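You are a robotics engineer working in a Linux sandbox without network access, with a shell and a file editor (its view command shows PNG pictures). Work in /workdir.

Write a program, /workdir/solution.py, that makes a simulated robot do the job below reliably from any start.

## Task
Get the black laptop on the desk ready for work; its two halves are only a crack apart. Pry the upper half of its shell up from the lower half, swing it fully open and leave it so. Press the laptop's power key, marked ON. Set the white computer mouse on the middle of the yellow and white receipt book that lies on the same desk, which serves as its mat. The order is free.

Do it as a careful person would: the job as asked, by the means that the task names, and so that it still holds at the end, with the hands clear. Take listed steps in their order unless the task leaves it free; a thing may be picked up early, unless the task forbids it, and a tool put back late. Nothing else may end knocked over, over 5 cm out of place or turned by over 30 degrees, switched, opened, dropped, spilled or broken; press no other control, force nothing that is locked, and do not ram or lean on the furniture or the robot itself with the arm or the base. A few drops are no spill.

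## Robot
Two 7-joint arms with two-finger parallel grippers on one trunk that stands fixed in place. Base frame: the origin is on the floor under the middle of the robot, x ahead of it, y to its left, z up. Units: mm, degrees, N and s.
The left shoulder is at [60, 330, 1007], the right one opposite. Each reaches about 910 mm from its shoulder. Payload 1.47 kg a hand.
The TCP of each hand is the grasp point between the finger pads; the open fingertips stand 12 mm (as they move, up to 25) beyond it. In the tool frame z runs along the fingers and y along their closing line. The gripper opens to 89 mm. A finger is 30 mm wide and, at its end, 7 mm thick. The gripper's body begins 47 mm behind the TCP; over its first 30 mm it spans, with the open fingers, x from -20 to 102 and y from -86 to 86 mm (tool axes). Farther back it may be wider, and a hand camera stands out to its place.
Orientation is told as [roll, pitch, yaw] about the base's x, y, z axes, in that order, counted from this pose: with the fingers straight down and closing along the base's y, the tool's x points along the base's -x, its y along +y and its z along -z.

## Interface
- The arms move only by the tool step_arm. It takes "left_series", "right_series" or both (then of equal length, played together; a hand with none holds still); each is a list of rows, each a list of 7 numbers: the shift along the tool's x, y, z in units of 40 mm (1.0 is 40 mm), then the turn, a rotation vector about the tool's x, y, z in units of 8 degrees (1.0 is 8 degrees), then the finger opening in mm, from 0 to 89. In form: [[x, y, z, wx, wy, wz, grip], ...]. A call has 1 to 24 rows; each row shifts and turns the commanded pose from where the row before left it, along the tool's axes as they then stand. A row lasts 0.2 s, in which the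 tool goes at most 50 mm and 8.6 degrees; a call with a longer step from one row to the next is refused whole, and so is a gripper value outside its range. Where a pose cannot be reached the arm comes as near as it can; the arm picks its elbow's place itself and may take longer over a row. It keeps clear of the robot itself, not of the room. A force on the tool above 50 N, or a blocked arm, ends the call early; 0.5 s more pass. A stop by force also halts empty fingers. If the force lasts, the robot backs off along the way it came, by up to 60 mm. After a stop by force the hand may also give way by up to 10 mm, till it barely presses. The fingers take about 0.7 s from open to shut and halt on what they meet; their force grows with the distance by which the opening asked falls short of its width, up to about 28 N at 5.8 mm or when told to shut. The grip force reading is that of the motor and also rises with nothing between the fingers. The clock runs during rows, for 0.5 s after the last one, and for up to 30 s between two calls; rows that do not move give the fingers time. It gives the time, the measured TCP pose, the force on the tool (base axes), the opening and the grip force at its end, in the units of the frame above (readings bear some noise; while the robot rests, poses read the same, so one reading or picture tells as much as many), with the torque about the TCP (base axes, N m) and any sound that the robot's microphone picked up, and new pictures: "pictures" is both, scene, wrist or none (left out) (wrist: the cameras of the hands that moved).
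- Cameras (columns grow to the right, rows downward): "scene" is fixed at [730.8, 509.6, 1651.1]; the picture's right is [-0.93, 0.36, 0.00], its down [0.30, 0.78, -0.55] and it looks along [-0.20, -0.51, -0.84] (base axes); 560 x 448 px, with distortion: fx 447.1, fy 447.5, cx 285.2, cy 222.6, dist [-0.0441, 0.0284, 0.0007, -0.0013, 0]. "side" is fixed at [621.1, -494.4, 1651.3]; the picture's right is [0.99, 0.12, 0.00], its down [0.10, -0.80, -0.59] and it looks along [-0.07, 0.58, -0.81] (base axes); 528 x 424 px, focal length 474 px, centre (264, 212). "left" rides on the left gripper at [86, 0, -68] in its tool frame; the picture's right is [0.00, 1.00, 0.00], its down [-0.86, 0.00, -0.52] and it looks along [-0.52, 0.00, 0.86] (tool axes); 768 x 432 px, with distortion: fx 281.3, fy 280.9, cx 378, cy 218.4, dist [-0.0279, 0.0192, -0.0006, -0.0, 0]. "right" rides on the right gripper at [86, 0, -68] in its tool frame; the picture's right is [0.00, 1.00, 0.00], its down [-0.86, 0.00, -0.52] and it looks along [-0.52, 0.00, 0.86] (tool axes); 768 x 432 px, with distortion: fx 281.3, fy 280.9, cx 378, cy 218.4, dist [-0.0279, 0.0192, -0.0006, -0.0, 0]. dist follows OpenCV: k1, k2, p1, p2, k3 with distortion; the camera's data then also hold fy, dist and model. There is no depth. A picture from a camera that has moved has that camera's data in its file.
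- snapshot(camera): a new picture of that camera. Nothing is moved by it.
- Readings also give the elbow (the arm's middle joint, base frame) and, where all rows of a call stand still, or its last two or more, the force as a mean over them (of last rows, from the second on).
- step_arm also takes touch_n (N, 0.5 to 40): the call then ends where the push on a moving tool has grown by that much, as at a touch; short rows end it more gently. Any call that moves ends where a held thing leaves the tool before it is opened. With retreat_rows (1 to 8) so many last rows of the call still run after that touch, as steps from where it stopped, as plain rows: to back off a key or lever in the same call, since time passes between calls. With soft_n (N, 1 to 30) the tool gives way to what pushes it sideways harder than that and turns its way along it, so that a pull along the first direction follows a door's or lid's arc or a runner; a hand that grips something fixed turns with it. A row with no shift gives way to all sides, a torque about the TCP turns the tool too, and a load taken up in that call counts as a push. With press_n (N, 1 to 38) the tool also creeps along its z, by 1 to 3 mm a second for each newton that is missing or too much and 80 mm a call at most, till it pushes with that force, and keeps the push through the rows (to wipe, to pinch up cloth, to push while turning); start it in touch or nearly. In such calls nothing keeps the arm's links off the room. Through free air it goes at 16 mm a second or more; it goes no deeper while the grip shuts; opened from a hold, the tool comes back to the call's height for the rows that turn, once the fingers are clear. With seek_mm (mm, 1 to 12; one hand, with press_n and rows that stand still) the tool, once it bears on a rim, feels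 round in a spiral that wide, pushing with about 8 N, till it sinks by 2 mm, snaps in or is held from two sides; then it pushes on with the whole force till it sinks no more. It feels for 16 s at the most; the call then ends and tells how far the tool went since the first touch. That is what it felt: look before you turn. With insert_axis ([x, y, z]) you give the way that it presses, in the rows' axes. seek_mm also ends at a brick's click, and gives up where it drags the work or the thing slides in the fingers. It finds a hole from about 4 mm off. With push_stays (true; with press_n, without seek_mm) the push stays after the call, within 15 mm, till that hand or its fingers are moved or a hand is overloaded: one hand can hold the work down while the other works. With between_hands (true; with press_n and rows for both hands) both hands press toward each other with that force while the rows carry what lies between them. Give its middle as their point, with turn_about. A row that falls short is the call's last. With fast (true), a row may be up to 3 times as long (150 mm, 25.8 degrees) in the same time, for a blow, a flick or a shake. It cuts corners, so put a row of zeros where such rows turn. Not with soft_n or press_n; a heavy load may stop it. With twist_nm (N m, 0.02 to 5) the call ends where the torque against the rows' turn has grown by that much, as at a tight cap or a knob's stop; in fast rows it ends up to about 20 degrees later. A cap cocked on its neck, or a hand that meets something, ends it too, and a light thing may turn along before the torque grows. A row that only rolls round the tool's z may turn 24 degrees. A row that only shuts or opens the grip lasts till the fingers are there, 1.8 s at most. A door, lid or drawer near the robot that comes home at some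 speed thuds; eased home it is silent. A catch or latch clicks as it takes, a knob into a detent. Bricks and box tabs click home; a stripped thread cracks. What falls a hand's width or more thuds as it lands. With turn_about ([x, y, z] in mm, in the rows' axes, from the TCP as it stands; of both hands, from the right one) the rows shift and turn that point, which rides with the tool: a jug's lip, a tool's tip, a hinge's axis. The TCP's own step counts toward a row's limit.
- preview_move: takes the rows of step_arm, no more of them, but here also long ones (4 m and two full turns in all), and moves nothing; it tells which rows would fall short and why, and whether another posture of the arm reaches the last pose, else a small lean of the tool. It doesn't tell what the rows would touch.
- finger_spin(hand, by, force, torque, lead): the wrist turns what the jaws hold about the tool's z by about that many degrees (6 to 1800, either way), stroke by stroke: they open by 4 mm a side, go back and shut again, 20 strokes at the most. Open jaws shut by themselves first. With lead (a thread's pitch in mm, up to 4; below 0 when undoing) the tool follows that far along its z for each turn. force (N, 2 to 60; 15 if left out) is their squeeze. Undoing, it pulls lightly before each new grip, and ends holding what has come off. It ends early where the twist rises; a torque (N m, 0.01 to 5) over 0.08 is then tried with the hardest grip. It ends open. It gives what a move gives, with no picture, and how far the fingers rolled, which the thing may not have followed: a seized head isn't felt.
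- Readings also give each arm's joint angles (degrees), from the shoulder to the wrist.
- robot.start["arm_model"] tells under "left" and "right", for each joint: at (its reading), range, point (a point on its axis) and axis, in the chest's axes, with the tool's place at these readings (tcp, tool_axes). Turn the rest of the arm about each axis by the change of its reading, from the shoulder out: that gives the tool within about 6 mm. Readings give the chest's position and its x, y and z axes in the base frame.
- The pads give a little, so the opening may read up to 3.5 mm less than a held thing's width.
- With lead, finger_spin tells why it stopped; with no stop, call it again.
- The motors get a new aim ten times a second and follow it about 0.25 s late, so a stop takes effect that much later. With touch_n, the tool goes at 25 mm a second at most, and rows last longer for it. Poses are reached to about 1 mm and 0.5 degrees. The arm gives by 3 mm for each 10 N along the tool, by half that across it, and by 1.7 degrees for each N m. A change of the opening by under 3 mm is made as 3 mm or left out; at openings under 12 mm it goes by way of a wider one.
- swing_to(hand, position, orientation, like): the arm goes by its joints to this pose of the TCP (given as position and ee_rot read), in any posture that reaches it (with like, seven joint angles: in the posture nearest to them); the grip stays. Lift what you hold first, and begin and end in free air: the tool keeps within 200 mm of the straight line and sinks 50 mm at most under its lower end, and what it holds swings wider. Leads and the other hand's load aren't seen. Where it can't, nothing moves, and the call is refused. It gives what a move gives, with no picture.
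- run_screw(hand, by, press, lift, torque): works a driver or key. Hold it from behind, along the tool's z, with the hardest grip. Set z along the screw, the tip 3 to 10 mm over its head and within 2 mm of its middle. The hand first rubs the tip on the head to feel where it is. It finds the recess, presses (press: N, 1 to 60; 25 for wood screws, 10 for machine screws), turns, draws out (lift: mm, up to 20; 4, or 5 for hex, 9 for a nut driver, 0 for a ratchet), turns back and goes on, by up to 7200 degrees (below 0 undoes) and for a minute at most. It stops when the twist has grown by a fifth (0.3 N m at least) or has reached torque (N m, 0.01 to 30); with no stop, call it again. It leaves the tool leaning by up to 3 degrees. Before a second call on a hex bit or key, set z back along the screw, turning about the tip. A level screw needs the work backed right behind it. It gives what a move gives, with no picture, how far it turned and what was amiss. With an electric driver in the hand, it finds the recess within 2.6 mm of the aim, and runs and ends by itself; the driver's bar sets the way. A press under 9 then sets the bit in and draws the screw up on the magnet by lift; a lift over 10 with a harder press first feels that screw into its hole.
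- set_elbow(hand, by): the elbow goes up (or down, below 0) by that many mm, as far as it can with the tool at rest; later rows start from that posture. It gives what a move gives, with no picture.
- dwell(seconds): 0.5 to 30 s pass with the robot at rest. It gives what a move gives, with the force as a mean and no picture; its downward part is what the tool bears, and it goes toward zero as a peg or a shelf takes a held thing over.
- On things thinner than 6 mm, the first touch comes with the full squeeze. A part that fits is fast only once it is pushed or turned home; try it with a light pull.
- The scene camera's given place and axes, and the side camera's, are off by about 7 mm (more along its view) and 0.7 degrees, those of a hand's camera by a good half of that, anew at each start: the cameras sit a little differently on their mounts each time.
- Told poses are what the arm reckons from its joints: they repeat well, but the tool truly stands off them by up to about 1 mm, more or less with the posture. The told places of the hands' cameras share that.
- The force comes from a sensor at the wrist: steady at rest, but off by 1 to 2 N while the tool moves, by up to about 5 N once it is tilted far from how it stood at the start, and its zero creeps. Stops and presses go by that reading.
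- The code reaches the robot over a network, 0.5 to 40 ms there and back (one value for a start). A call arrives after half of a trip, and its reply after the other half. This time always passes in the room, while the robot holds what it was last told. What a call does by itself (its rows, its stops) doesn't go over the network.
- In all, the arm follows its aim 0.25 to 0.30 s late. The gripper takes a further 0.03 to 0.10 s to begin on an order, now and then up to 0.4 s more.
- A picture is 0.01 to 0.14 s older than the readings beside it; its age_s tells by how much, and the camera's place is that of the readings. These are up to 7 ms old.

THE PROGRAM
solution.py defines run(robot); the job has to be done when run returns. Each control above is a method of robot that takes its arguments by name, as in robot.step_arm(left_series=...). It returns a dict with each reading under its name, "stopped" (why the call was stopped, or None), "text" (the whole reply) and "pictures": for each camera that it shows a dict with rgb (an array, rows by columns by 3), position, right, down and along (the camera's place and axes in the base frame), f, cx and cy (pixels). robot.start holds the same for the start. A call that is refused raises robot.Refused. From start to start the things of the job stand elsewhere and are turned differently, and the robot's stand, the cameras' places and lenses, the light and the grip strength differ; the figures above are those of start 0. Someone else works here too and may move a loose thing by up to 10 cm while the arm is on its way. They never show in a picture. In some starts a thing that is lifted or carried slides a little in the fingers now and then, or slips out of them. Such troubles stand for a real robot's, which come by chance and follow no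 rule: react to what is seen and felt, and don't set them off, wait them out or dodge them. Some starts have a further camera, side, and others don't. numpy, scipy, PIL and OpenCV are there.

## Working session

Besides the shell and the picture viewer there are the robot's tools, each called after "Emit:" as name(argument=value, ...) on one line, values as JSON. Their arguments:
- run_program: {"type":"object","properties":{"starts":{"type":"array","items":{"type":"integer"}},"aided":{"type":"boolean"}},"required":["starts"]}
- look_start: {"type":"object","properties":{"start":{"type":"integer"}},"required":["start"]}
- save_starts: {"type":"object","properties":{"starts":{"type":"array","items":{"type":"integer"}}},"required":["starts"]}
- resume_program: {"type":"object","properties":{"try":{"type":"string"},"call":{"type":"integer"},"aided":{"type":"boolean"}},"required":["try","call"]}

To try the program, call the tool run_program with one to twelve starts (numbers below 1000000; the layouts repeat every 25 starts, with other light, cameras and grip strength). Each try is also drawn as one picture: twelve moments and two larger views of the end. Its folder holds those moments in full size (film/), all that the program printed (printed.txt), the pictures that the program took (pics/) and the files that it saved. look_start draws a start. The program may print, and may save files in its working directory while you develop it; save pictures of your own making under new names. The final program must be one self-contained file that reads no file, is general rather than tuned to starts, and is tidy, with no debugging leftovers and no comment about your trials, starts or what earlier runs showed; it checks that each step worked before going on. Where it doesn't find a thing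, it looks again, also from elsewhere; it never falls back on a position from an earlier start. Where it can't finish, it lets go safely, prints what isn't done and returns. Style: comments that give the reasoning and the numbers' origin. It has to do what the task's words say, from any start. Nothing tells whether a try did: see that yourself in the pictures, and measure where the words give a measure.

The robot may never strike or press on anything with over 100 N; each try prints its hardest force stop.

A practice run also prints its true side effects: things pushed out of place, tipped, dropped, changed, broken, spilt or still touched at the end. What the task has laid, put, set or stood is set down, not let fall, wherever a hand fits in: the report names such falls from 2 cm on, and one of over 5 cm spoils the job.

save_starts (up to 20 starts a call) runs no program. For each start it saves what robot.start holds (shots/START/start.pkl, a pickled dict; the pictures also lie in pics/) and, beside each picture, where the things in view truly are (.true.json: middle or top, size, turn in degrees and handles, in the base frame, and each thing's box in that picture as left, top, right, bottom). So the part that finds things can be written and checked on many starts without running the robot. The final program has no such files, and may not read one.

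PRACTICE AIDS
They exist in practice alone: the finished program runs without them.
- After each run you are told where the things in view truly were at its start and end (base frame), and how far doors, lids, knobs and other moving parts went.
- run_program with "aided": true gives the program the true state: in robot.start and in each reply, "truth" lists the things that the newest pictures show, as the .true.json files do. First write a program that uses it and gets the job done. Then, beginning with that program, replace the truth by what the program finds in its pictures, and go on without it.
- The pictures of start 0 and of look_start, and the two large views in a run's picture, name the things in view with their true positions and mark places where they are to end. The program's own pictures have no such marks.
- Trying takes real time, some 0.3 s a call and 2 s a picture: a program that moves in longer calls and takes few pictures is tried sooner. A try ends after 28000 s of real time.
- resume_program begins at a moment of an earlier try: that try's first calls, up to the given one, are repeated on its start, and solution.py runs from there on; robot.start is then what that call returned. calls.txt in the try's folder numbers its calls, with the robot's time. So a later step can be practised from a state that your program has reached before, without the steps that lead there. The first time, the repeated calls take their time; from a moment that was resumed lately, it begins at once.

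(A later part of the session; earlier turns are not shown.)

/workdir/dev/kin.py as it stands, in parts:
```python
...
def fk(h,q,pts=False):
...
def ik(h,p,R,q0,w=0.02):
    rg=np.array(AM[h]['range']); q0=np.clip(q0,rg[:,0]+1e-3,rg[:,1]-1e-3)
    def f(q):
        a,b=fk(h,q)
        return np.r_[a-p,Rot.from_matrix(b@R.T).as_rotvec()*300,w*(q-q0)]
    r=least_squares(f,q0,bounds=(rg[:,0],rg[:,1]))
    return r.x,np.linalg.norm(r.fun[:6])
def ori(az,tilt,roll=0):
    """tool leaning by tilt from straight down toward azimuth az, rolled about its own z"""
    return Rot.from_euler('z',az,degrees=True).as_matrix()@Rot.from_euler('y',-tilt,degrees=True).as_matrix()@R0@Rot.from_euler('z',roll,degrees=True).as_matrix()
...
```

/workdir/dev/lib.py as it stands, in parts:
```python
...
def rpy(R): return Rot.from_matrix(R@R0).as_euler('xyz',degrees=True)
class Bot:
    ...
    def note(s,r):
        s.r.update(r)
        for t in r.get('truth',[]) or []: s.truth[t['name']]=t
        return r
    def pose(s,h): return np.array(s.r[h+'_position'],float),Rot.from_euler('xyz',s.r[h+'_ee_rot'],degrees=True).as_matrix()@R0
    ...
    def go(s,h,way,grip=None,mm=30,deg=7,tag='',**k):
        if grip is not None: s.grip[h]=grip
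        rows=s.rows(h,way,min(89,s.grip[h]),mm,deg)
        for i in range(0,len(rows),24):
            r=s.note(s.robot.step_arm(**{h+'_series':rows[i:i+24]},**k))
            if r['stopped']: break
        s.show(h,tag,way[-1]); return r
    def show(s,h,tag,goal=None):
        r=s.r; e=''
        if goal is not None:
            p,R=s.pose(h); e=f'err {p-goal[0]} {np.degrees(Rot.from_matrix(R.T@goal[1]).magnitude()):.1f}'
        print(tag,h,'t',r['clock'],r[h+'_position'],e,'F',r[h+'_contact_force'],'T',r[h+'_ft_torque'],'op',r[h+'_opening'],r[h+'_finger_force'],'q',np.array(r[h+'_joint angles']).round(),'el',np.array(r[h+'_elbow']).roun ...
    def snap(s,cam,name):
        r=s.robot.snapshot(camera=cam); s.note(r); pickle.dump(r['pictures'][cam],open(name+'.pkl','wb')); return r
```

Emit:
run_program(starts=[0], aided=true)

```text
start 0: the program ran to its end; ended at 28 s after 40 calls; force stops 0; side effects: none; picture: runs/003_start0/film.png
truly, at the start (base frame, mm): laptop lid middle [718.0, -14.0, 784.0], turned to 10.0 degrees (shut 0.0, open 95.0); wireless mouse middle [690.0, -211.0, 760.0], turned 85.0 degrees; receipt book middle [716.0, 214.0, 755.0], turned -96.0 degrees
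truly, at the end (base frame, mm): laptop lid middle [723.0, -12.0, 766.0], turned to 0.0 degrees (shut 0.0, open 95.0); wireless mouse middle [690.0, -211.0, 760.0], turned 85.0 degrees; receipt book middle [716.0, 214.0, 755.0], turned -96.0 degrees; laptop middle [727.0, -12.0, 757.0], turned -89.0 degrees; computer screen middle [904.0, -40.0, 956.0], turned to -0.1 degrees (shut -6.0, open 8.0); left mouse button middle [717.0, -201.0, 774.0], slid to -0.0 (shut 0.0, open 2.0); computer power key middle [869.0, -230.0, 838.0], slid to -0.0 (shut 0.0, open 2.0); tape winder middle [903.0, -140.0, 772.0], turned to 0.0 degrees (shut 0.0, open 360.0); toy fan propeller middle [901.0, -18.0, 756.0], turned 88.0 degrees; measuring tape middle [903.0, -140.0, 759.0], turned -30.0 degrees; all-in-one computer middle [921.0, -52.0, 844.0], turned -90.0 degrees; ballpoint pen middle [813.0, -260.0, 754.0], turned -92.0 degrees; mini stapler arm middle [866.0, -244.0, 773.0], turned to -0.0 degrees (shut 0.0, open 14.0); mini stapler middle [861.0, -245.0, 758.0], turned 14.0 degrees; plier stapler handle middle [887.0, -266.0, 759.0], turned to -0.0 degrees (shut 0.0, open 14.0); plier stapler middle [888.0, -276.0, 759.0], turned 4.0 degrees
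truly, parts that move: laptop lid turns from 0 (shut) to 95 (open) degrees: 10 at the start, 0 to 12.4 on the way, 0 at the end; left mouse button slides from 0 (shut) to 2 (open) mm: -0 at the start, -0 to -0 on the way, -0 at the end; computer power key slides from 0 (shut) to 2 (open) mm: -0 at the start, -0 to -0 on the way, -0 at the end; computer screen turns from -6 (shut) to 8 (open) degrees: -0 at the start, -0.1 to -0 on the way, -0.1 at the end; mini stapler arm turns from 0 (shut) to 14 (open) degrees: -0 at the start, -0 to -0 on the way, -0 at the end; tape winder turns from 0 (shut) to 360 (open) degrees: 0 at the start, 0 to 0 on the way, 0 at the end; plier stapler handle turns from 0 (shut) to 14 (open) degrees: -0 at the start, -0 to -0 on the way, -0 at the end; laptop space key slides from 0 (shut) to 2 (open) mm: -0 at the start, -0 to -0 on the way, -0 at the end
]}, 'plier stapler': {'name': 'plier stapler', 'centre': [888.0, -276.0, 759.0], 'size': [133.0, 29.0, 17.0], 'yaw': 4.0, 'tilt': 0, 'foot_top_z': [750.0, 767.0]}, 'laptop space key': {'name': 'laptop space key', 'centre': [694.0, -13.0, 760.0], 'handles': [[694.0, -13.0, 762.0]], 'moves': 'slides', 'axis': [0.0, 0.0, -1.0], 'now': -0.0, 'shut_open': [0.0, 2.0]}, 'laptop m key': {'name': 'laptop m key', 'centre': [734.0, -47.0, 760.0], 'handles': [[734.0, -47.0, 762.0]], 'moves': 'slides', 'axis': [0.0, 0.0, -1.0], 'now': -0.0, 'shut_open': [0.0, 2.0]}, 'laptop n key': {'name': 'laptop n key', 'centre': [734.0, -27.0, 760.0], 'handles': [[734.0, -27.0, 762.0]], 'moves': 'slides', 'axis': [0.0, 0.0, -1.0], 'now': -0.0, 'shut_open': [0.0, 2.0]}, 'laptop b key': {'name': 'laptop b key', 'centre': [733.0, -6.0, 760.0], 'handles': [[733.0, -6.0, 762.0]], 'moves': 'slides', 'axis': [0.0, 0.0, -1.0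], 'now': -0.0, 'shut_open': [0.0, 2.0]}, 'laptop k key': {'name': 'laptop k key', 'centre': [810.0, -61.0, 829.0], 'handles': [[811.0, -61.0, 830.0]], 'moves': 'slides', 'axis': [-0.92, -0.05, -0.39], 'now': -0.0, 'shut_open': [0.0, 2.0]}, 'laptop l key': {'name': 'laptop l key', 'centre': [811.0, -82.0, 829.0], 'handles': [[812.0, -82.0, 830.0]], 'moves': 'slides', 'axis': [-0.92, -0.05, -0.39], 'now': -0.0, 'shut_open': [0.0, 2.0]}, 'laptop v key': {'name': 'laptop v key', 'centre': [733.0, 14.0, 760.0], 'handles': [[733.0, 14.0, 762.0]], 'moves': 'slides', 'axis': [0.0, 0.0, -1.0], 'now': -0.0, 'shut_open': [0.0, 2.0]}, 'laptop j key': {'name': 'laptop j key', 'centre': [748.0, -42.0, 760.0], 'handles': [[748.0, -42.0, 762.0]], 'moves': 'slides', 'axis': [0.0, 0.0, -1.0], 'now': -0.0, 'shut_open': [0.0, 2.0]}, 'laptop h key': {'name': 'laptop h key', 'centre': [748.0, -22.0, 760.0], 'handles': [[748.0, -22.0, 762.0]], 'moves': 'slides', 'axis': [0.0, 0.0, -1.0], 'now': -0.0, 'shut_open': [0.0, 2.0]}, 'laptop c key': {'name': 'laptop c key', 'centre': [732.0, 35.0, 760.0], 'handles': [[732.0, 35.0, 762.0]], 'moves': 'slides', 'axis': [0.0, 0.0, -1.0], 'now': -0.0, 'shut_open': [0.0, 2.0]}, 'laptop g key': {'name': 'laptop g key', 'centre': [747.0, -2.0, 760.0], 'handles': [[747.0, -2.0, 762.0]], 'moves': 'slides', 'axis': [0.0, 0.0, -1.0], 'now': -0.0, 'shut_open': [0.0, 2.0]}, 'laptop x key': {'name': 'laptop x key', 'centre': [732.0, 55.0, 760.0], 'handles': [[732.0, 55.0, 762.0]], 'moves': 'slides', 'axis': [0.0, 0.0, -1.0], 'now': -0.0, 'shut_open': [0.0, 2.0]}}
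```

```bash
cd /workdir; ls runs/003_start0 runs/003_start0/*/; cut -c1-420 runs/003_start0/printed.txt
```

```text
runs/003_start0:
calls.txt
film
film.png
front.pkl
front_l.pkl
front_s.pkl
in.pkl
in_s.pkl
open.pkl
open_c.pkl
open_s.pkl
pics
printed.txt
solution.py
tmp.pkl

runs/003_start0/film/:
00_0s.png
01_5s.png
02_5s.png
03_11s.png
04_17s.png
05_17s.png
06_23s.png
07_23s.png
08_28s.png
09_28s.png
10_28s.png
11_28s.png

runs/003_start0/pics/:
000_left.json
000_left.png
000_right.json
000_right.png
000_scene.json
000_scene.png
000_side.json
000_side.png
005_right.json
005_right.png
006_side.json
006_side.png
007_left.json
007_left.png
009_right.json
009_right.png
010_side.json
010_side.png
012_side.json
012_side.png
015_side.json
015_side.png
017_side.json
017_side.png
019_side.json
019_side.png
021_side.json
021_side.png
024_side.json
024_side.png
026_side.json
026_side.png
028_side.json
028_side.png
030_side.json
030_side.png
032_side.json
032_side.png
035_side.json
035_side.png
037_side.json
037_side.png
039_side.json
039_side.png
043_right.json
043_right.png
044_side.json
044_side.png
045_scene.json
045_scene.png
{'name': 'laptop lid', 'centre': [718.0, -14.0, 784.0], 'handles': [[616.0, -16.0, 802.0]], 'moves': 'turns', 'axis': [-0.02, 1.0, 0.0], 'pivot': [819.0, -12.0, 764.0], 'now': 10.0, 'shut_open': [0.0, 95.0]}
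every row is in reach
pre right t 4.1 [543.7, -76.9, 894.3] err [ 0.6 -0.6 -0.2] 0.2 F [1.3, -0.4, 0.8] T [0.0, 0.22, 0.08] op 0.0 22.4 q [  49.    8.  -21.  131. -130.   17.   55.] el [ 132. -276. 1291.] None
clock: 4.1
left_position: [352.1, 172.5, 1177.9]
left_ee_rot: [-0.1, 0.0, -0.1]
left_contact_force: [0.1, -0.1, 0.1]
left_ft_torque: [0.02, 0.0, 0.01]
left_opening: 88.9
left_finger_force: 0.1
left_joint angles: [75.1, -30.0, -30.4, 104.6, -14.9, 101.4, -134.9]
left_elbow: [57.8, 439.9, 1283.0]
right_position: [543.7, -76.9, 894.3]
right_ee_rot: [54.9, 0.2, -79.9]
right_contact_force: [1.3, -0.4, 0.8]
right_ft_torque: [0.0, 0.22, 0.08]
right_opening: 0.0
right_finger_force: 22.4
right_joint angles: [49.4, 7.7, -21.4, 131.1, -130.4, 17.1, 54.7]
right_elbow: [131.9, -276.1, 1291.1]
right joints allow a turn about the tool's z of: [120.0, -290.0]
chest position: [-0.0, 0.2, 1007.1]
chest axes: [[1.0, 0.0, 0.0], [0.0, 1.0, 0.0], [0.0, 0.0, 1.0]]
front right t 5.5 [562.7, -76.0, 794.2] err [-0.4  0.3 -0.3] 0.3 F [1.0, -0.2, 0.5] T [-0.02, 0.18, 0.05] op 0.0 22.6 q [  44.   25.  -14.  126. -147.   26.   76.] el [ 190. -223. 1252.] None
in right t 7.7 [602.2, -76.9, 792.9] err [-0.9 -0.6 -1.6] 0.5 F [-1.3, -1.3, -2.1] T [0.03, 0.17, 0.07] op 0.0 23.2 q [  40.   30.  -13.  118. -148.   21.   76.] el [ 212. -218. 1237.] None
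clock: 7.7
left_position: [352.2, 172.5, 1178.0]
left_ee_rot: [-0.1, 0.0, -0.1]
left_contact_force: [-0.2, 0.0, 0.2]
left_ft_torque: [0.0, -0.04, 0.01]
left_opening: 88.9
left_finger_force: 0.1
left_joint angles: [75.1, -30.0, -30.4, 104.6, -14.9, 101.4, -134.9]
left_elbow: [58.2, 440.9, 1283.0]
right_position: [602.2, -76.9, 792.9]
right_ee_rot: [54.6, -0.1, -80.3]
right_contact_force: [-1.3, -1.3, -2.1]
right_ft_torque: [0.03, 0.17, 0.07]
right_opening: 0.0
right_finger_force: 23.2
right_joint angles: [40.0, 29.5, -13.3, 117.6, -147.7, 21.4, 75.9]
right_elbow: [212.1, -218.0, 1236.8]
right joints allow a turn about the tool's z of: [200.0, -300.0]
chest position: [-0.0, 0.2, 1007.1]
chest axes: [[1.0, 0.0, 0.0], [0.0, 1.0, 0.0], [0.0, 0.0, 1.0]]
a16 right t 9.3 [610.4, -76.3, 825.5] err [ 1.  -0.  -0.3] 0.2 F [-0.1, -1.8, -5.5] T [0.03, 0.28, 0.0] op 0.0 22.6 q [  40.   26.  -14.  117. -146.   18.   73.] el [ 203. -228. 1248.] None
{'name': 'laptop lid', 'centre': [726.0, -14.0, 799.0], 'handles': [[627.0, -16.0, 833.0]], 'moves': 'turns', 'axis': [-0.02, 1.0, 0.0], 'pivot': [823.0, -12.0, 764.0], 'now': 10.1, 'shut_open': [0.0, 95.0]}
a26 right t 10.8 [621.6, -75.6, 857.8] err [0.2 0.7 0.6] 0.2 F [0.2, -0.9, -5.9] T [0.01, 0.33, 0.03] op 0.0 22.8 q [  40.   24.  -17.  114. -142.   13.   67.] el [ 195. -235. 1255.] None
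{'name': 'laptop lid', 'centre': [735.0, -14.0, 814.0], 'handles': [[643.0, -16.0, 862.0]], 'moves': 'turns', 'axis': [-0.02, 1.0, 0.0], 'pivot': [825.0, -12.0, 765.0], 'now': 10.1, 'shut_open': [0.0, 95.0]}
a36 right t 12.4 [638.4, -76.4, 886.0] err [-0.3 -0.1 -0. ] 0.4 F [-0.1, -1.3, -6.0] T [0.07, 0.37, 0.04] op 0.0 22.5 q [  43.   24.  -22.  110. -137.    8.   61.] el [ 193. -233. 1255.] None
{'name': 'laptop lid', 'centre': [745.0, -14.0, 823.0], 'handles': [[659.0, -17.0, 881.0]], 'moves': 'turns', 'axis': [-0.04, 1.0, 0.0], 'pivot': [830.0, -11.0, 765.0], 'now': 12.1, 'shut_open': [0.0, 95.0]}
a46 right t 13.9 [660.2, -75.8, 911.7] err [-0.6  0.5  0.3] 0.1 F [-1.5, -1.6, -4.6] T [0.04, 0.35, 0.01] op 0.0 22.4 q [  44.   25.  -26.  105. -131.    3.   56.] el [ 197. -231. 1252.] None
{'name': 'laptop lid', 'centre': [760.0, -13.0, 836.0], 'handles': [[683.0, -17.0, 905.0]], 'moves': 'turns', 'axis': [-0.05, 1.0, 0.0], 'pivot': [835.0, -10.0, 765.0], 'now': 12.2, 'shut_open': [0.0, 95.0]}
a56 right t 15.5 [686.0, -74.8, 935.6] err [-1.   1.5  3. ] 0.4 F [-2.9, 0.1, -2.3] T [0.05, 0.3, 0.04] op 0.0 23.0 q [  46.   28.  -32.   99. -124.   -3.   50.] el [ 204. -221. 1243.] None
{'name': 'laptop lid', 'centre': [773.0, -13.0, 847.0], 'handles': [[708.0, -16.0, 928.0]], 'moves': 'turns', 'axis': [-0.05, 1.0, 0.0], 'pivot': [836.0, -10.0, 766.0], 'now': 12.2, 'shut_open': [0.0, 95.0]}
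a66 right t 17.0 [717.2, -76.2, 950.4] err [0.8 0.1 1.5] 0.3 F [-3.2, -0.4, -0.4] T [0.01, 0.25, 0.02] op 0.0 22.6 q [  52.   37.  -46.   90. -113.  -13.   46.] el [ 218. -191. 1218.] None
{'name': 'laptop lid', 'centre': [788.0, -13.0, 856.0], 'handles': [[737.0, -16.0, 947.0]], 'moves': 'turns', 'axis': [-0.06, 1.0, 0.0], 'pivot': [837.0, -10.0, 765.0], 'now': 12.3, 'shut_open': [0.0, 95.0]}
a76 right t 18.6 [748.1, -75.8, 960.7] err [-0.1  0.5  0.8] 0.2 F [-2.4, -0.1, 1.2] T [-0.02, 0.25, 0.01] op 0.0 22.5 q [  52.   48.  -56.   76. -110.  -25.   54.] el [ 242. -170. 1179.] None
{'name': 'laptop lid', 'centre': [804.0, -12.0, 862.0], 'handles': [[768.0, -14.0, 960.0]], 'moves': 'turns', 'axis': [-0.06, 1.0, 0.0], 'pivot': [838.0, -10.0, 765.0], 'now': 12.3, 'shut_open': [0.0, 95.0]}
a86 right t 20.1 [781.6, -76.4, 964.1] err [ 0.2 -0.1 -1. ] 0.3 F [-1.4, 0.2, 1.6] T [0.0, 0.24, 0.08] op 0.0 22.7 q [  45.   60.  -63.   57. -110.  -34.   66.] el [ 280. -174. 1134.] None
{'name': 'laptop lid', 'centre': [822.0, -11.0, 865.0], 'handles': [[803.0, -12.0, 968.0]], 'moves': 'turns', 'axis': [-0.05, 1.0, 0.0], 'pivot': [839.0, -10.0, 764.0], 'now': 12.3, 'shut_open': [0.0, 95.0]}
a88 right t 20.9 [788.2, -77.9, 964.0] err [ 0.1 -1.6 -1.5] 0.3 F [-0.7, 0.7, 0.5] T [-0.01, 0.23, 0.05] op 0.0 22.6 q [  44.   62.  -64.   54. -110.  -35.   68.] el [ 288. -179. 1125.] None
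{'name': 'laptop lid', 'centre': [825.0, -11.0, 866.0], 'handles': [[809.0, -12.0, 968.0]], 'moves': 'turns', 'axis': [-0.05, 1.0, 0.0], 'pivot': [839.0, -10.0, 764.0], 'now': 12.3, 'shut_open': [0.0, 95.0]} ight_elbow: [288.0, -179.0, 1124.9]
right joints allow a turn about the tool's z of: [110.0, -280.0]
chest position: [-0.0, 0.2, 1007.1]
chest axes: [[1.0, 0.0, 0.0], [0.0, 1.0, 0.0], [0.0, 0.0, 1.0]]
a90 right t 21.7 [795.1, -77.9, 964.6] err [ 0.2 -1.6 -1. ] 0.4 F [-0.7, -1.2, 1.3] T [-0.04, 0.22, 0.02] op 0.0 22.9 q [  41.   65.  -67.   46. -110.  -38.   73.] el [ 300. -187. 1111.] None
{'name': 'laptop lid', 'centre': [829.0, -11.0, 866.0], 'handles': [[817.0, -12.0, 969.0]], 'moves': 'turns', 'axis': [-0.05, 1.0, 0.0], 'pivot': [839.0, -10.0, 763.0], 'now': 12.3, 'shut_open': [0.0, 95.0]} bow: [299.9, -186.8, 1110.8]
right joints allow a turn about the tool's z of: [100.0, -280.0]
chest position: [-0.1, 0.2, 1007.1]
chest axes: [[1.0, 0.0, 0.0001], [0.0, 1.0, 0.0], [-0.0001, 0.0, 1.0]]
a92 right t 22.5 [801.0, -75.1, 965.2] err [-0.6  1.2 -0.3] 0.4 F [-0.8, -0.6, 1.4] T [-0.05, 0.19, -0.02] op 0.0 22.8 q [  38.   68.  -69.   39. -110.  -40.   77.] el [ 309. -197. 1100.] None
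{'name': 'laptop lid', 'centre': [832.0, -11.0, 866.0], 'handles': [[823.0, -11.0, 970.0]], 'moves': 'turns', 'axis': [-0.05, 1.0, 0.0], 'pivot': [839.0, -10.0, 763.0], 'now': 12.4, 'shut_open': [0.0, 95.0]} bow: [309.0, -197.0, 1100.1]
right joints allow a turn about the tool's z of: [100.0, -270.0]
chest position: [-0.1, 0.2, 1007.1]
chest axes: [[1.0, 0.0, 0.0001], [0.0, 1.0, 0.0], [-0.0001, 0.0, 1.0]]
a94 right t 23.3 [804.1, -75.9, 964.9] err [-4.2  0.4 -0.2] 0.3 F [0.1, -0.7, 1.0] T [-0.01, 0.24, 0.06] op 0.0 22.7 q [  34.   72.  -77.   29. -104.  -44.   83.] el [ 323. -214. 1086.] None
{'name': 'laptop lid', 'centre': [834.0, -10.0, 866.0], 'handles': [[827.0, -11.0, 970.0]], 'moves': 'turns', 'axis': [-0.05, 1.0, 0.0], 'pivot': [839.0, -10.0, 763.0], 'now': 12.4, 'shut_open': [0.0, 95.0]} t by 5.0 mm and 0.0 degrees)
right joints allow a turn about the tool's z of: [100.0, -260.0]
chest position: [-0.1, 0.2, 1007.1]
chest axes: [[1.0, 0.0, 0.0001], [0.0, 1.0, 0.0], [-0.0001, 0.0, 1.0]]
a96 right t 24.2 [804.0, -75.9, 964.8] err [-11.1   0.4   0.3] 0.3 F [0.1, -0.7, 0.1] T [-0.01, 0.25, 0.06] op 0.0 22.7 q [  34.   72.  -77.   30. -104.  -44.   83.] el [ 322. -214. 1086.] None
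{'name': 'laptop lid', 'centre': [834.0, -10.0, 866.0], 'handles': [[827.0, -11.0, 970.0]], 'moves': 'turns', 'axis': [-0.05, 1.0, 0.0], 'pivot': [839.0, -10.0, 763.0], 'now': 12.4, 'shut_open': [0.0, 95.0]} ; short by 11.0 mm and 0.0 degrees)
right joints allow a turn about the tool's z of: [100.0, -260.0]
chest position: [-0.0, 0.2, 1007.1]
chest axes: [[1.0, 0.0, 0.0], [0.0, 1.0, 0.0], [0.0, 0.0, 1.0]]
back right t 26.4 [704.2, -76.6, 965.8] err [ 0.2 -0.7  1. ] 0.3 F [1.4, -0.3, 0.6] T [-0.01, 0.21, 0.07] op 0.0 22.4 q [  56.   36.  -51.   92. -113.  -16.   47.] el [ 204. -189. 1226.] None
look right t 28.4 [697.3, -62.0, 943.0] err [  8.3 -20.   29. ] 53.1 F [1.2, 0.3, -0.1] T [-0.04, 0.16, 0.04] op 88.9 0.0 q [  29.   66.  -53.   26. -121.  -66.   50.] el [ 326. -229. 1096.] None
{'laptop lid': {'name': 'laptop lid', 'centre': [723.0, -12.0, 766.0], 'handles': [[619.0, -15.0, 766.0]], 'moves': 'turns', 'axis': [-0.02, 1.0, 0.0], 'pivot': [826.0, -10.0, 764.0], 'now': 0.0, 'shut_open': [0.0, 95.0]}, 'wireless mouse': {'name': 'wireless mouse', 'centre': [690.0, -211.0, 760.0], 'size': [44.0, 72.0, 20.0], 'yaw': 85.0, 'tilt': 0, 'foot_top_z': [750.0, 770.0]}, 'receipt book': {'name': 'receipt b
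```

View /workdir/runs/003_start0/film.png

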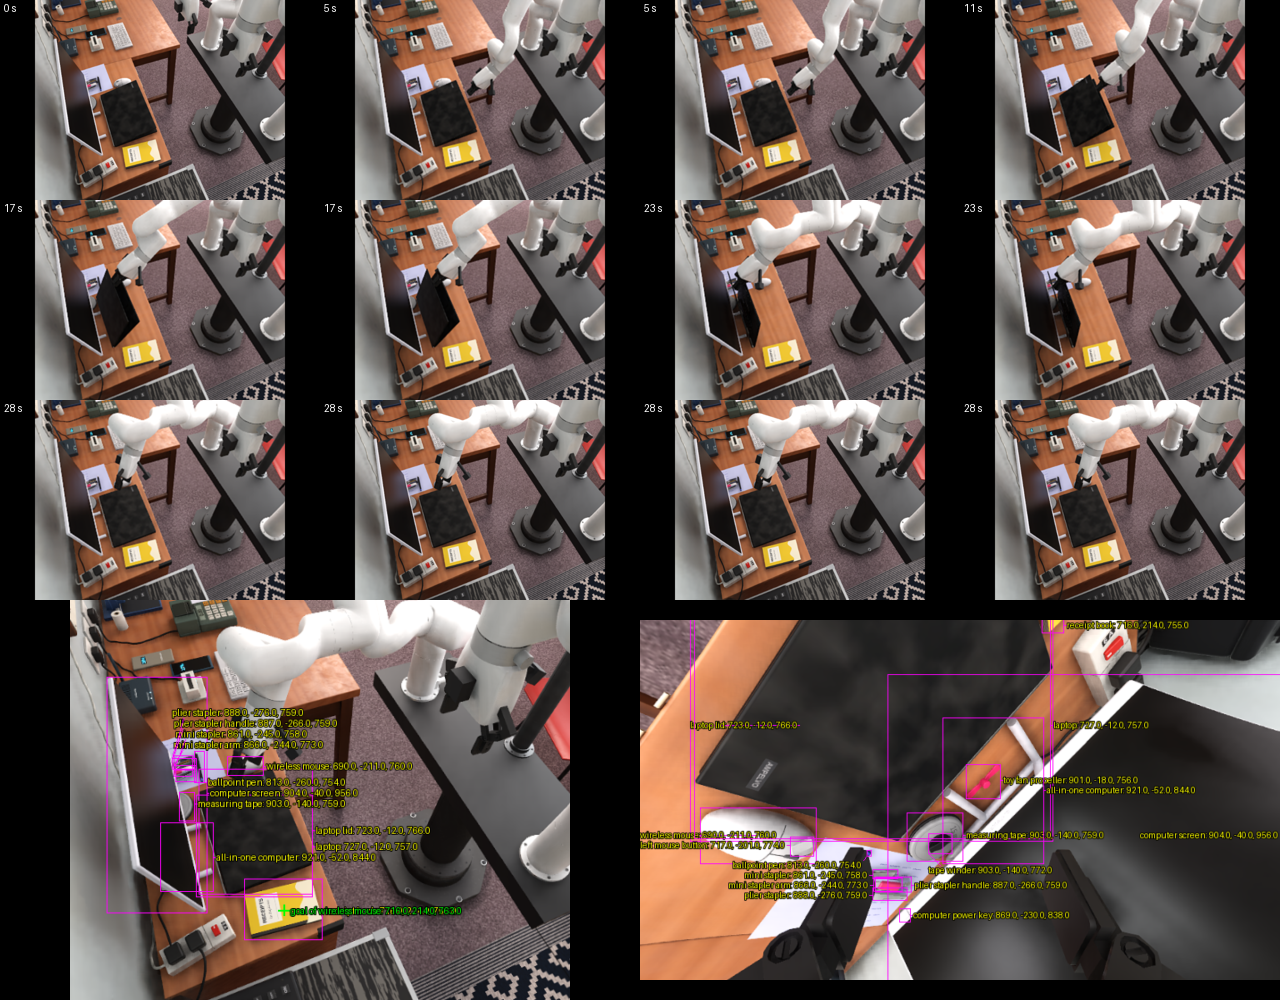

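```bash
cd /workdir; cat > dev/k2.py <<'E'
from kin import *
np.set_printoptions(precision=0,suppress=True,linewidth=200)
for h in('right','left'):
    sg=1 if h=='right' else -1
    for x0 in (0,-50):
      q=np.array([25,40,0,120,0,-25,90.]); print(h,x0)
      for p,t in (([540,-80,880],60),([560,-80,790],60),([600,-80,790],60),([660,-80,910],72),([815,-80,960],85)):
        p=np.array(p,float)*[1,sg,1]+[x0,0,0]
        q,e=ik(h,p,ori(20*sg,t,-90*sg),q)
        P=fk(h,q,True)[2]
        print('   ',p,q,round(e,1),'elbow',P[3],'wrist',P[5],'j7pt',P[6])
E
cd dev; python3 k2.py; cat ../runs/003_start0/calls.txt | cut -c1-200 | head -12
```

```text
right 0
    [540. -80. 880.] [ 34.  22.   1. 148.  17. -50.  86.] 0.0 elbow [ 189. -242. 1260.] wrist [ 302. -161.  938.] j7pt [ 418. -124.  955.]
    [560. -80. 790.] [ 31.  42.   1. 138.  12. -60.  90.] 0.0 elbow [ 260. -208. 1190.] wrist [ 323. -166.  848.] j7pt [ 438. -124.  865.]
    [600. -80. 790.] [ 29.  44.  -1. 132.   9. -55.  90.] 0.0 elbow [ 270. -214. 1183.] wrist [ 363. -166.  848.] j7pt [ 478. -124.  865.]
    [660. -80. 910.] [ 26.  35.  -2. 127.   5. -54.  90.] 0.0 elbow [ 251. -237. 1216.] wrist [ 417. -168.  914.] j7pt [ 526. -129.  956.]
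    [815. -80. 960.] [ 18.  56.  -2.  86.  -4. -47.  94.] 0.0 elbow [ 318. -246. 1129.] wrist [ 580. -171.  906.] j7pt [ 675. -131.  973.]
right -50
    [490. -80. 880.] [ 37.  18.   4. 156.  23. -55.  86.] 0.0 elbow [ 170. -242. 1269.] wrist [ 252. -161.  938.] j7pt [ 368. -124.  955.]
    [510. -80. 790.] [ 34.  40.   3. 146.  16. -67.  90.] 0.0 elbow [ 248. -198. 1196.] wrist [ 274. -166.  848.] j7pt [ 388. -124.  865.]
    [550. -80. 790.] [ 32.  41.   1. 140.  13. -62.  90.] 0.0 elbow [ 258. -206. 1192.] wrist [ 313. -166.  848.] j7pt [ 428. -124.  865.]
    [610. -80. 910.] [ 29.  31.  -1. 136.   9. -59.  89.] 0.0 elbow [ 232. -235. 1231.] wrist [ 367. -167.  914.] j7pt [ 476. -129.  956.]
    [765. -80. 960.] [ 21.  49.  -3. 101.  -1. -54.  93.] 0.0 elbow [ 298. -241. 1161.] wrist [ 529. -170.  906.] j7pt [ 625. -131.  973.]
left 0
    [540.  80. 880.] [ 34.  22.   1. 148.  17. -50.  86.] 0.0 elbow [ 189.  242. 1260.] wrist [302. 161. 938.] j7pt [418. 124. 955.]
    [560.  80. 790.] [ 31.  42.   1. 138.  12. -60.  90.] 0.0 elbow [ 260.  208. 1190.] wrist [323. 166. 848.] j7pt [438. 124. 865.]
    [600.  80. 790.] [ 29.  44.  -1. 132.   9. -55.  90.] 0.0 elbow [ 270.  214. 1183.] wrist [363. 166. 847.] j7pt [478. 124. 865.]
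    [660.  80. 910.] [ 26.  35.  -2. 127.   5. -54.  90.] 0.0 elbow [ 251.  237. 1215.] wrist [417. 168. 914.] j7pt [526. 129. 956.]
    [815.  80. 960.] [ 18.  56.  -2.  86.  -4. -47.  94.] 0.0 elbow [ 319.  246. 1128.] wrist [580. 171. 906.] j7pt [675. 131. 973.]
left -50
    [490.  80. 880.] [ 37.  18.   4. 156.  23. -55.  86.] 0.0 elbow [ 170.  242. 1269.] wrist [252. 161. 938.] j7pt [368. 124. 955.]
    [510.  80. 790.] [ 34.  40.   3. 146.  16. -67.  90.] 0.0 elbow [ 248.  198. 1196.] wrist [274. 166. 848.] j7pt [388. 124. 865.]
    [550.  80. 790.] [ 32.  41.   1. 140.  13. -62.  90.] 0.0 elbow [ 258.  206. 1192.] wrist [313. 166. 847.] j7pt [428. 124. 865.]
    [610.  80. 910.] [ 29.  31.  -1. 136.   9. -59.  89.] 0.0 elbow [ 232.  235. 1231.] wrist [367. 167. 914.] j7pt [476. 129. 956.]
    [765.  80. 960.] [ 21.  49.  -3. 101.  -1. -54.  93.] 0.0 elbow [ 299.  241. 1161.] wrist [529. 170. 906.] j7pt [625. 131. 973.]
1 0.0 s preview_move
2 4.1 s step_arm
3 5.5 s step_arm
4 5.5 s snapshot
5 5.5 s snapshot
6 5.5 s snapshot
7 7.7 s step_arm
8 7.8 s snapshot
9 7.8 s snapshot
10 9.3 s step_arm
11 9.3 s snapshot
12 10.8 s step_arm
```

```bash
cd /workdir/runs/003_start0/pics; python3 -c "
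import cv2,numpy as np
g=lambda f:(255*(cv2.imread(f)/255.)**0.6).astype(np.uint8)
a=np.hstack([g('005_right.png'),g('009_right.png')])
b=np.hstack([g('007_left.png'),cv2.resize(g('010_side.png')[220:400,120:440],(768,432),interpolation=cv2.INTER_CUBIC)])
cv2.imwrite('/workdir/dev/v.jpg',np.vstack([a,b]))"
```

```text
(no output)
```

View /workdir/dev/v.jpg

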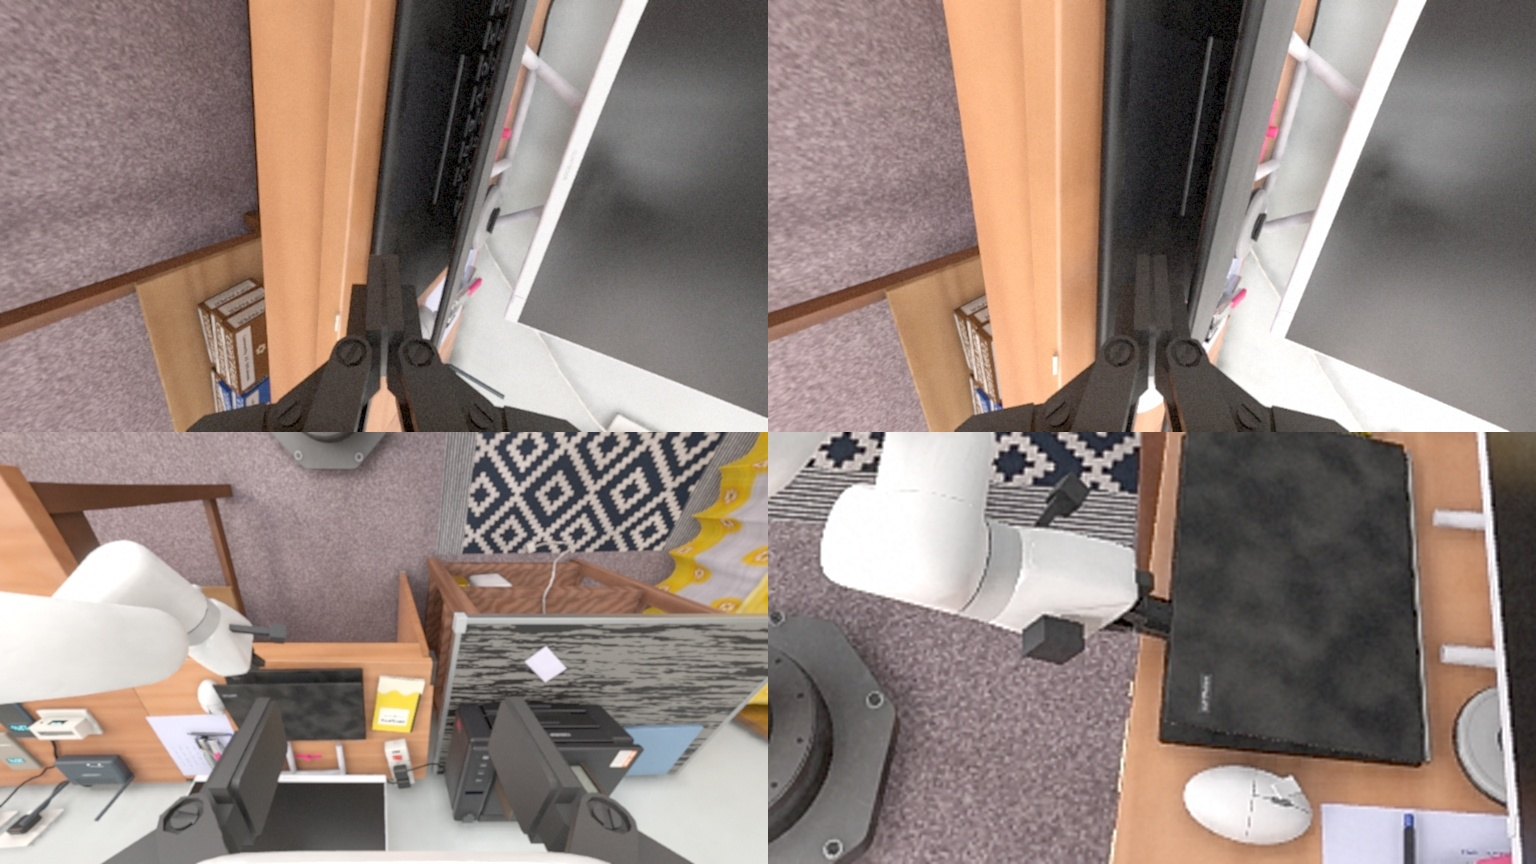

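```bash
cd /workdir; cat >> dev/lib.py <<'E'
    def swing(s,h,p,R,like,tag=''):
        r=s.note(s.robot.swing_to(hand=h,position=[float(v) for v in p],orientation=[float(v) for v in rpy(R)],like=[float(v) for v in like])); s.show(h,tag,(np.array(p),R)); return r
    def lid(s):
        s.snap('scene','tmp'); t=s.truth['laptop lid']; print('   LID',t['now'],t['pivot'],t['handles'],t['axis'])
E
cat > dev/e2.py <<'E'
def run(robot):
    b=Bot(robot); lid=b.truth['laptop lid']; piv=np.array(lid['pivot']); print(lid)
    def up(R): return -R[:,1] if R[2,1]<0 else R[:,1]
    RL=ori(-12,60,90); RR=ori(12,60,-90)
    y=piv[1]-65
    def way(r,a,t):
        R=ori(12,t,-90)
        return np.array([piv[0]-r*np.cos(np.radians(a)),y,piv[2]+r*np.sin(np.radians(a))])-25*R[:,2]-6*up(R),R
    p,_=way(193,6.5,60)
    hold=np.array([piv[0]-195,piv[1]+90,762])-25*RL[:,2]+6*up(RL)
    b.note(robot.step_arm(left_series=[[0,0,0,0,0,0,0]],right_series=[[0,0,0,0,0,0,0]])); b.grip={'left':0,'right':0}
    b.swing('right',p+[-60,0,100],RR,[34,22,0,148,17,-50,86],'pre')
    b.swing('left',hold+[-60,0,100],RL,[34,22,0,148,17,-50,86],'pre')
    b.go('left',[(hold+[-40,0,8],RL)],tag='front')
    b.snap('left','front_l')
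    b.go('left',[(hold+[0,0,8],RL)],tag='in',touch_n=5)
    r=b.go('left',[(hold+[0,0,-8],RL)],tag='down',touch_n=5,mm=2); print(r['text'])
    r=b.note(robot.step_arm(left_series=[[0,0,0,0,0,0,0]]*6,press_n=15,push_stays=True,insert_axis=[float(v) for v in RL.T@[0,0,-1]])); print(r['text']); b.show('left','press')
    b.go('right',[(p+[-40,0,0],RR)],tag='front')
    b.snap('right','front_r'); b.snap('side','front_s')
    r=b.go('right',[(p,RR)],tag='in',touch_n=5,mm=8)
    b.show('left','')
    tilt=lambda a:60+15*a/90
    for a0 in range(6,86,10):
        r=b.go('right',[way(193,a,tilt(a)) for a in np.arange(a0+2,a0+11,2)],tag=f'a{a0+10}')
        b.show('left','   '); b.lid()
        if r['stopped']: return
    for i in range(6):
        a=88+2*i
        r=b.go('right',[way(193,a,tilt(a))],tag=f'a{a}',touch_n=10)
        b.show('left','   '); b.lid()
        if r['stopped']: break
    b.snap('right','end_r'); b.snap('left','end_l')
    b.go('right',[(b.pose('right')[0]+[-150,-30,0],b.pose('right')[1])],tag='back')
    b.go('left',[(hold+[-10,0,30],RL),(hold+[-100,50,150],RL)],tag='back')
    b.lid()
    b.go('right',[(piv+[-130,-60,120],ori(12,50,-180))],89,tag='look')
    b.snap('right','open'); b.snap('side','open_s'); b.snap('scene','open_c')
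    b.go('right',[(piv+[-70,-90,60],ori(12,50,-180))],89,tag='look')
    b.snap('right','open2')
    for k,v in b.truth.items(): print(v)
E
cat dev/lib.py dev/e2.py > solution.py
```

```text
(no output)
```

Emit:
run_program(starts=[0], aided=true)

```text
start 0: the program ran to its end; ended at 49 s after 51 calls; force stops 0; side effects: none; picture: runs/004_start0/film.png
truly, at the start (base frame, mm): laptop lid middle [718.0, -14.0, 784.0], turned to 10.0 degrees (shut 0.0, open 95.0); wireless mouse middle [690.0, -211.0, 760.0], turned 85.0 degrees; receipt book middle [716.0, 214.0, 755.0], turned -96.0 degrees
truly, at the end (base frame, mm): laptop lid middle [838.0, -3.0, 867.0], turned to 92.9 degrees (shut 0.0, open 95.0); laptop power key middle [821.0, -125.0, 760.0], slid to -0.0 (shut 0.0, open 2.0); wireless mouse middle [690.0, -211.0, 760.0], turned 85.0 degrees; receipt book middle [716.0, 214.0, 755.0], turned -96.0 degrees; laptop l key middle [764.0, -79.0, 760.0], slid to -0.0 (shut 0.0, open 2.0); laptop p key middle [786.0, -92.0, 760.0], slid to -0.0 (shut 0.0, open 2.0); laptop k key middle [763.0, -59.0, 760.0], slid to -0.0 (shut 0.0, open 2.0); laptop o key middle [784.0, -72.0, 760.0], slid to -0.0 (shut 0.0, open 2.0); laptop m key middle [741.0, -46.0, 760.0], slid to -0.0 (shut 0.0, open 2.0); laptop i key middle [783.0, -51.0, 760.0], slid to -0.0 (shut 0.0, open 2.0); laptop j key middle [761.0, -38.0, 760.0], slid to -0.0 (shut 0.0, open 2.0); laptop n key middle [740.0, -26.0, 760.0], slid to -0.0 (shut 0.0, open 2.0); laptop u key middle [781.0, -31.0, 760.0], slid to -0.0 (shut 0.0, open 2.0); laptop h key middle [759.0, -18.0, 760.0], slid to -0.0 (shut 0.0, open 2.0); laptop middle [732.0, -12.0, 757.0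], turned -85.0 degrees; laptop y key middle [779.0, -10.0, 760.0], slid to -0.0 (shut 0.0, open 2.0)
truly, parts that move: laptop lid turns from 0 (shut) to 95 (open) degrees: 10 at the start, 9.9 to 92.9 on the way, 92.9 at the end; left mouse button slides from 0 (shut) to 2 (open) mm: -0 at the start, -0 to -0 on the way, -0 at the end; computer power key slides from 0 (shut) to 2 (open) mm: -0 at the start, -0 to -0 on the way, -0 at the end; computer screen turns from -6 (shut) to 8 (open) degrees: -0 at the start, -0 to -0 on the way, -0 at the end; mini stapler arm turns from 0 (shut) to 14 (open) degrees: -0 at the start, -0 to -0 on the way, -0 at the end; tape winder turns from 0 (shut) to 360 (open) degrees: 0 at the start, 0 to 0 on the way, 0 at the end; plier stapler handle turns from 0 (shut) to 14 (open) degrees: -0 at the start, -0 to -0 on the way, -0 at the end; power strip switch turns from -12 (shut) to 12 (open) degrees: 12 at the start, 12 to 12 on the way, 12 at the end
ut_open': [0.0, 2.0]}
{'name': 'laptop g key', 'centre': [746.0, -1.0, 760.0], 'handles': [[746.0, -1.0, 762.0]], 'moves': 'slides', 'axis': [0.0, 0.0, -1.0], 'now': -0.0, 'shut_open': [0.0, 2.0]}
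{'name': 'laptop q key', 'centre': [772.0, 92.0, 760.0], 'handles': [[772.0, 92.0, 762.0]], 'moves': 'slides', 'axis': [0.0, 0.0, -1.0], 'now': -0.0, 'shut_open': [0.0, 2.0]}
{'name': 'laptop w key', 'centre': [772.0, 70.0, 760.0], 'handles': [[772.0, 70.0, 762.0]], 'moves': 'slides', 'axis': [0.0, 0.0, -1.0], 'now': -0.0, 'shut_open': [0.0, 2.0]}
{'name': 'laptop m key', 'centre': [741.0, -46.0, 760.0], 'handles': [[741.0, -46.0, 762.0]], 'moves': 'slides', 'axis': [0.0, 0.0, -1.0], 'now': -0.0, 'shut_open': [0.0, 2.0]}
{'name': 'laptop l key', 'centre': [764.0, -79.0, 760.0], 'handles': [[764.0, -79.0, 762.0]], 'moves': 'slides', 'axis': [0.0, 0.0, -1.0], 'now': -0.0, 'shut_open': [0.0, 2.0]}
{'name': 'laptop power key', 'centre': [821.0, -125.0, 760.0], 'handles': [[821.0, -125.0, 762.0]], 'moves': 'slides', 'axis': [0.0, 0.0, -1.0], 'now': -0.0, 'shut_open': [0.0, 2.0]}
{'name': 'laptop k key', 'centre': [763.0, -59.0, 760.0], 'handles': [[763.0, -59.0, 762.0]], 'moves': 'slides', 'axis': [0.0, 0.0, -1.0], 'now': -0.0, 'shut_open': [0.0, 2.0]}
{'name': 'laptop p key', 'centre': [786.0, -92.0, 760.0], 'handles': [[786.0, -92.0, 762.0]], 'moves': 'slides', 'axis': [0.0, 0.0, -1.0], 'now': -0.0, 'shut_open': [0.0, 2.0]}
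{'name': 'laptop j key', 'centre': [761.0, -38.0, 760.0], 'handles': [[761.0, -38.0, 762.0]], 'moves': 'slides', 'axis': [0.0, 0.0, -1.0], 'now': -0.0, 'shut_open': [0.0, 2.0]}
{'name': 'laptop o key', 'centre': [784.0, -72.0, 760.0], 'handles': [[784.0, -72.0, 762.0]], 'moves': 'slides', 'axis': [0.0, 0.0, -1.0], 'now': -0.0, 'shut_open': [0.0, 2.0]}
{'name': 'laptop i key', 'centre': [783.0, -51.0, 760.0], 'handles': [[783.0, -51.0, 762.0]], 'moves': 'slides', 'axis': [0.0, 0.0, -1.0], 'now': -0.0, 'shut_open': [0.0, 2.0]}
{'name': 'laptop h key', 'centre': [759.0, -18.0, 760.0], 'handles': [[759.0, -18.0, 762.0]], 'moves': 'slides', 'axis': [0.0, 0.0, -1.0], 'now': -0.0, 'shut_open': [0.0, 2.0]}
{'name': 'laptop u key', 'centre': [781.0, -31.0, 760.0], 'handles': [[781.0, -31.0, 762.0]], 'moves': 'slides', 'axis': [0.0, 0.0, -1.0], 'now': -0.0, 'shut_open': [0.0, 2.0]}
{'name': 'laptop y key', 'centre': [779.0, -10.0, 760.0], 'handles': [[779.0, -10.0, 762.0]], 'moves': 'slides', 'axis': [0.0, 0.0, -1.0], 'now': -0.0, 'shut_open': [0.0, 2.0]}
```

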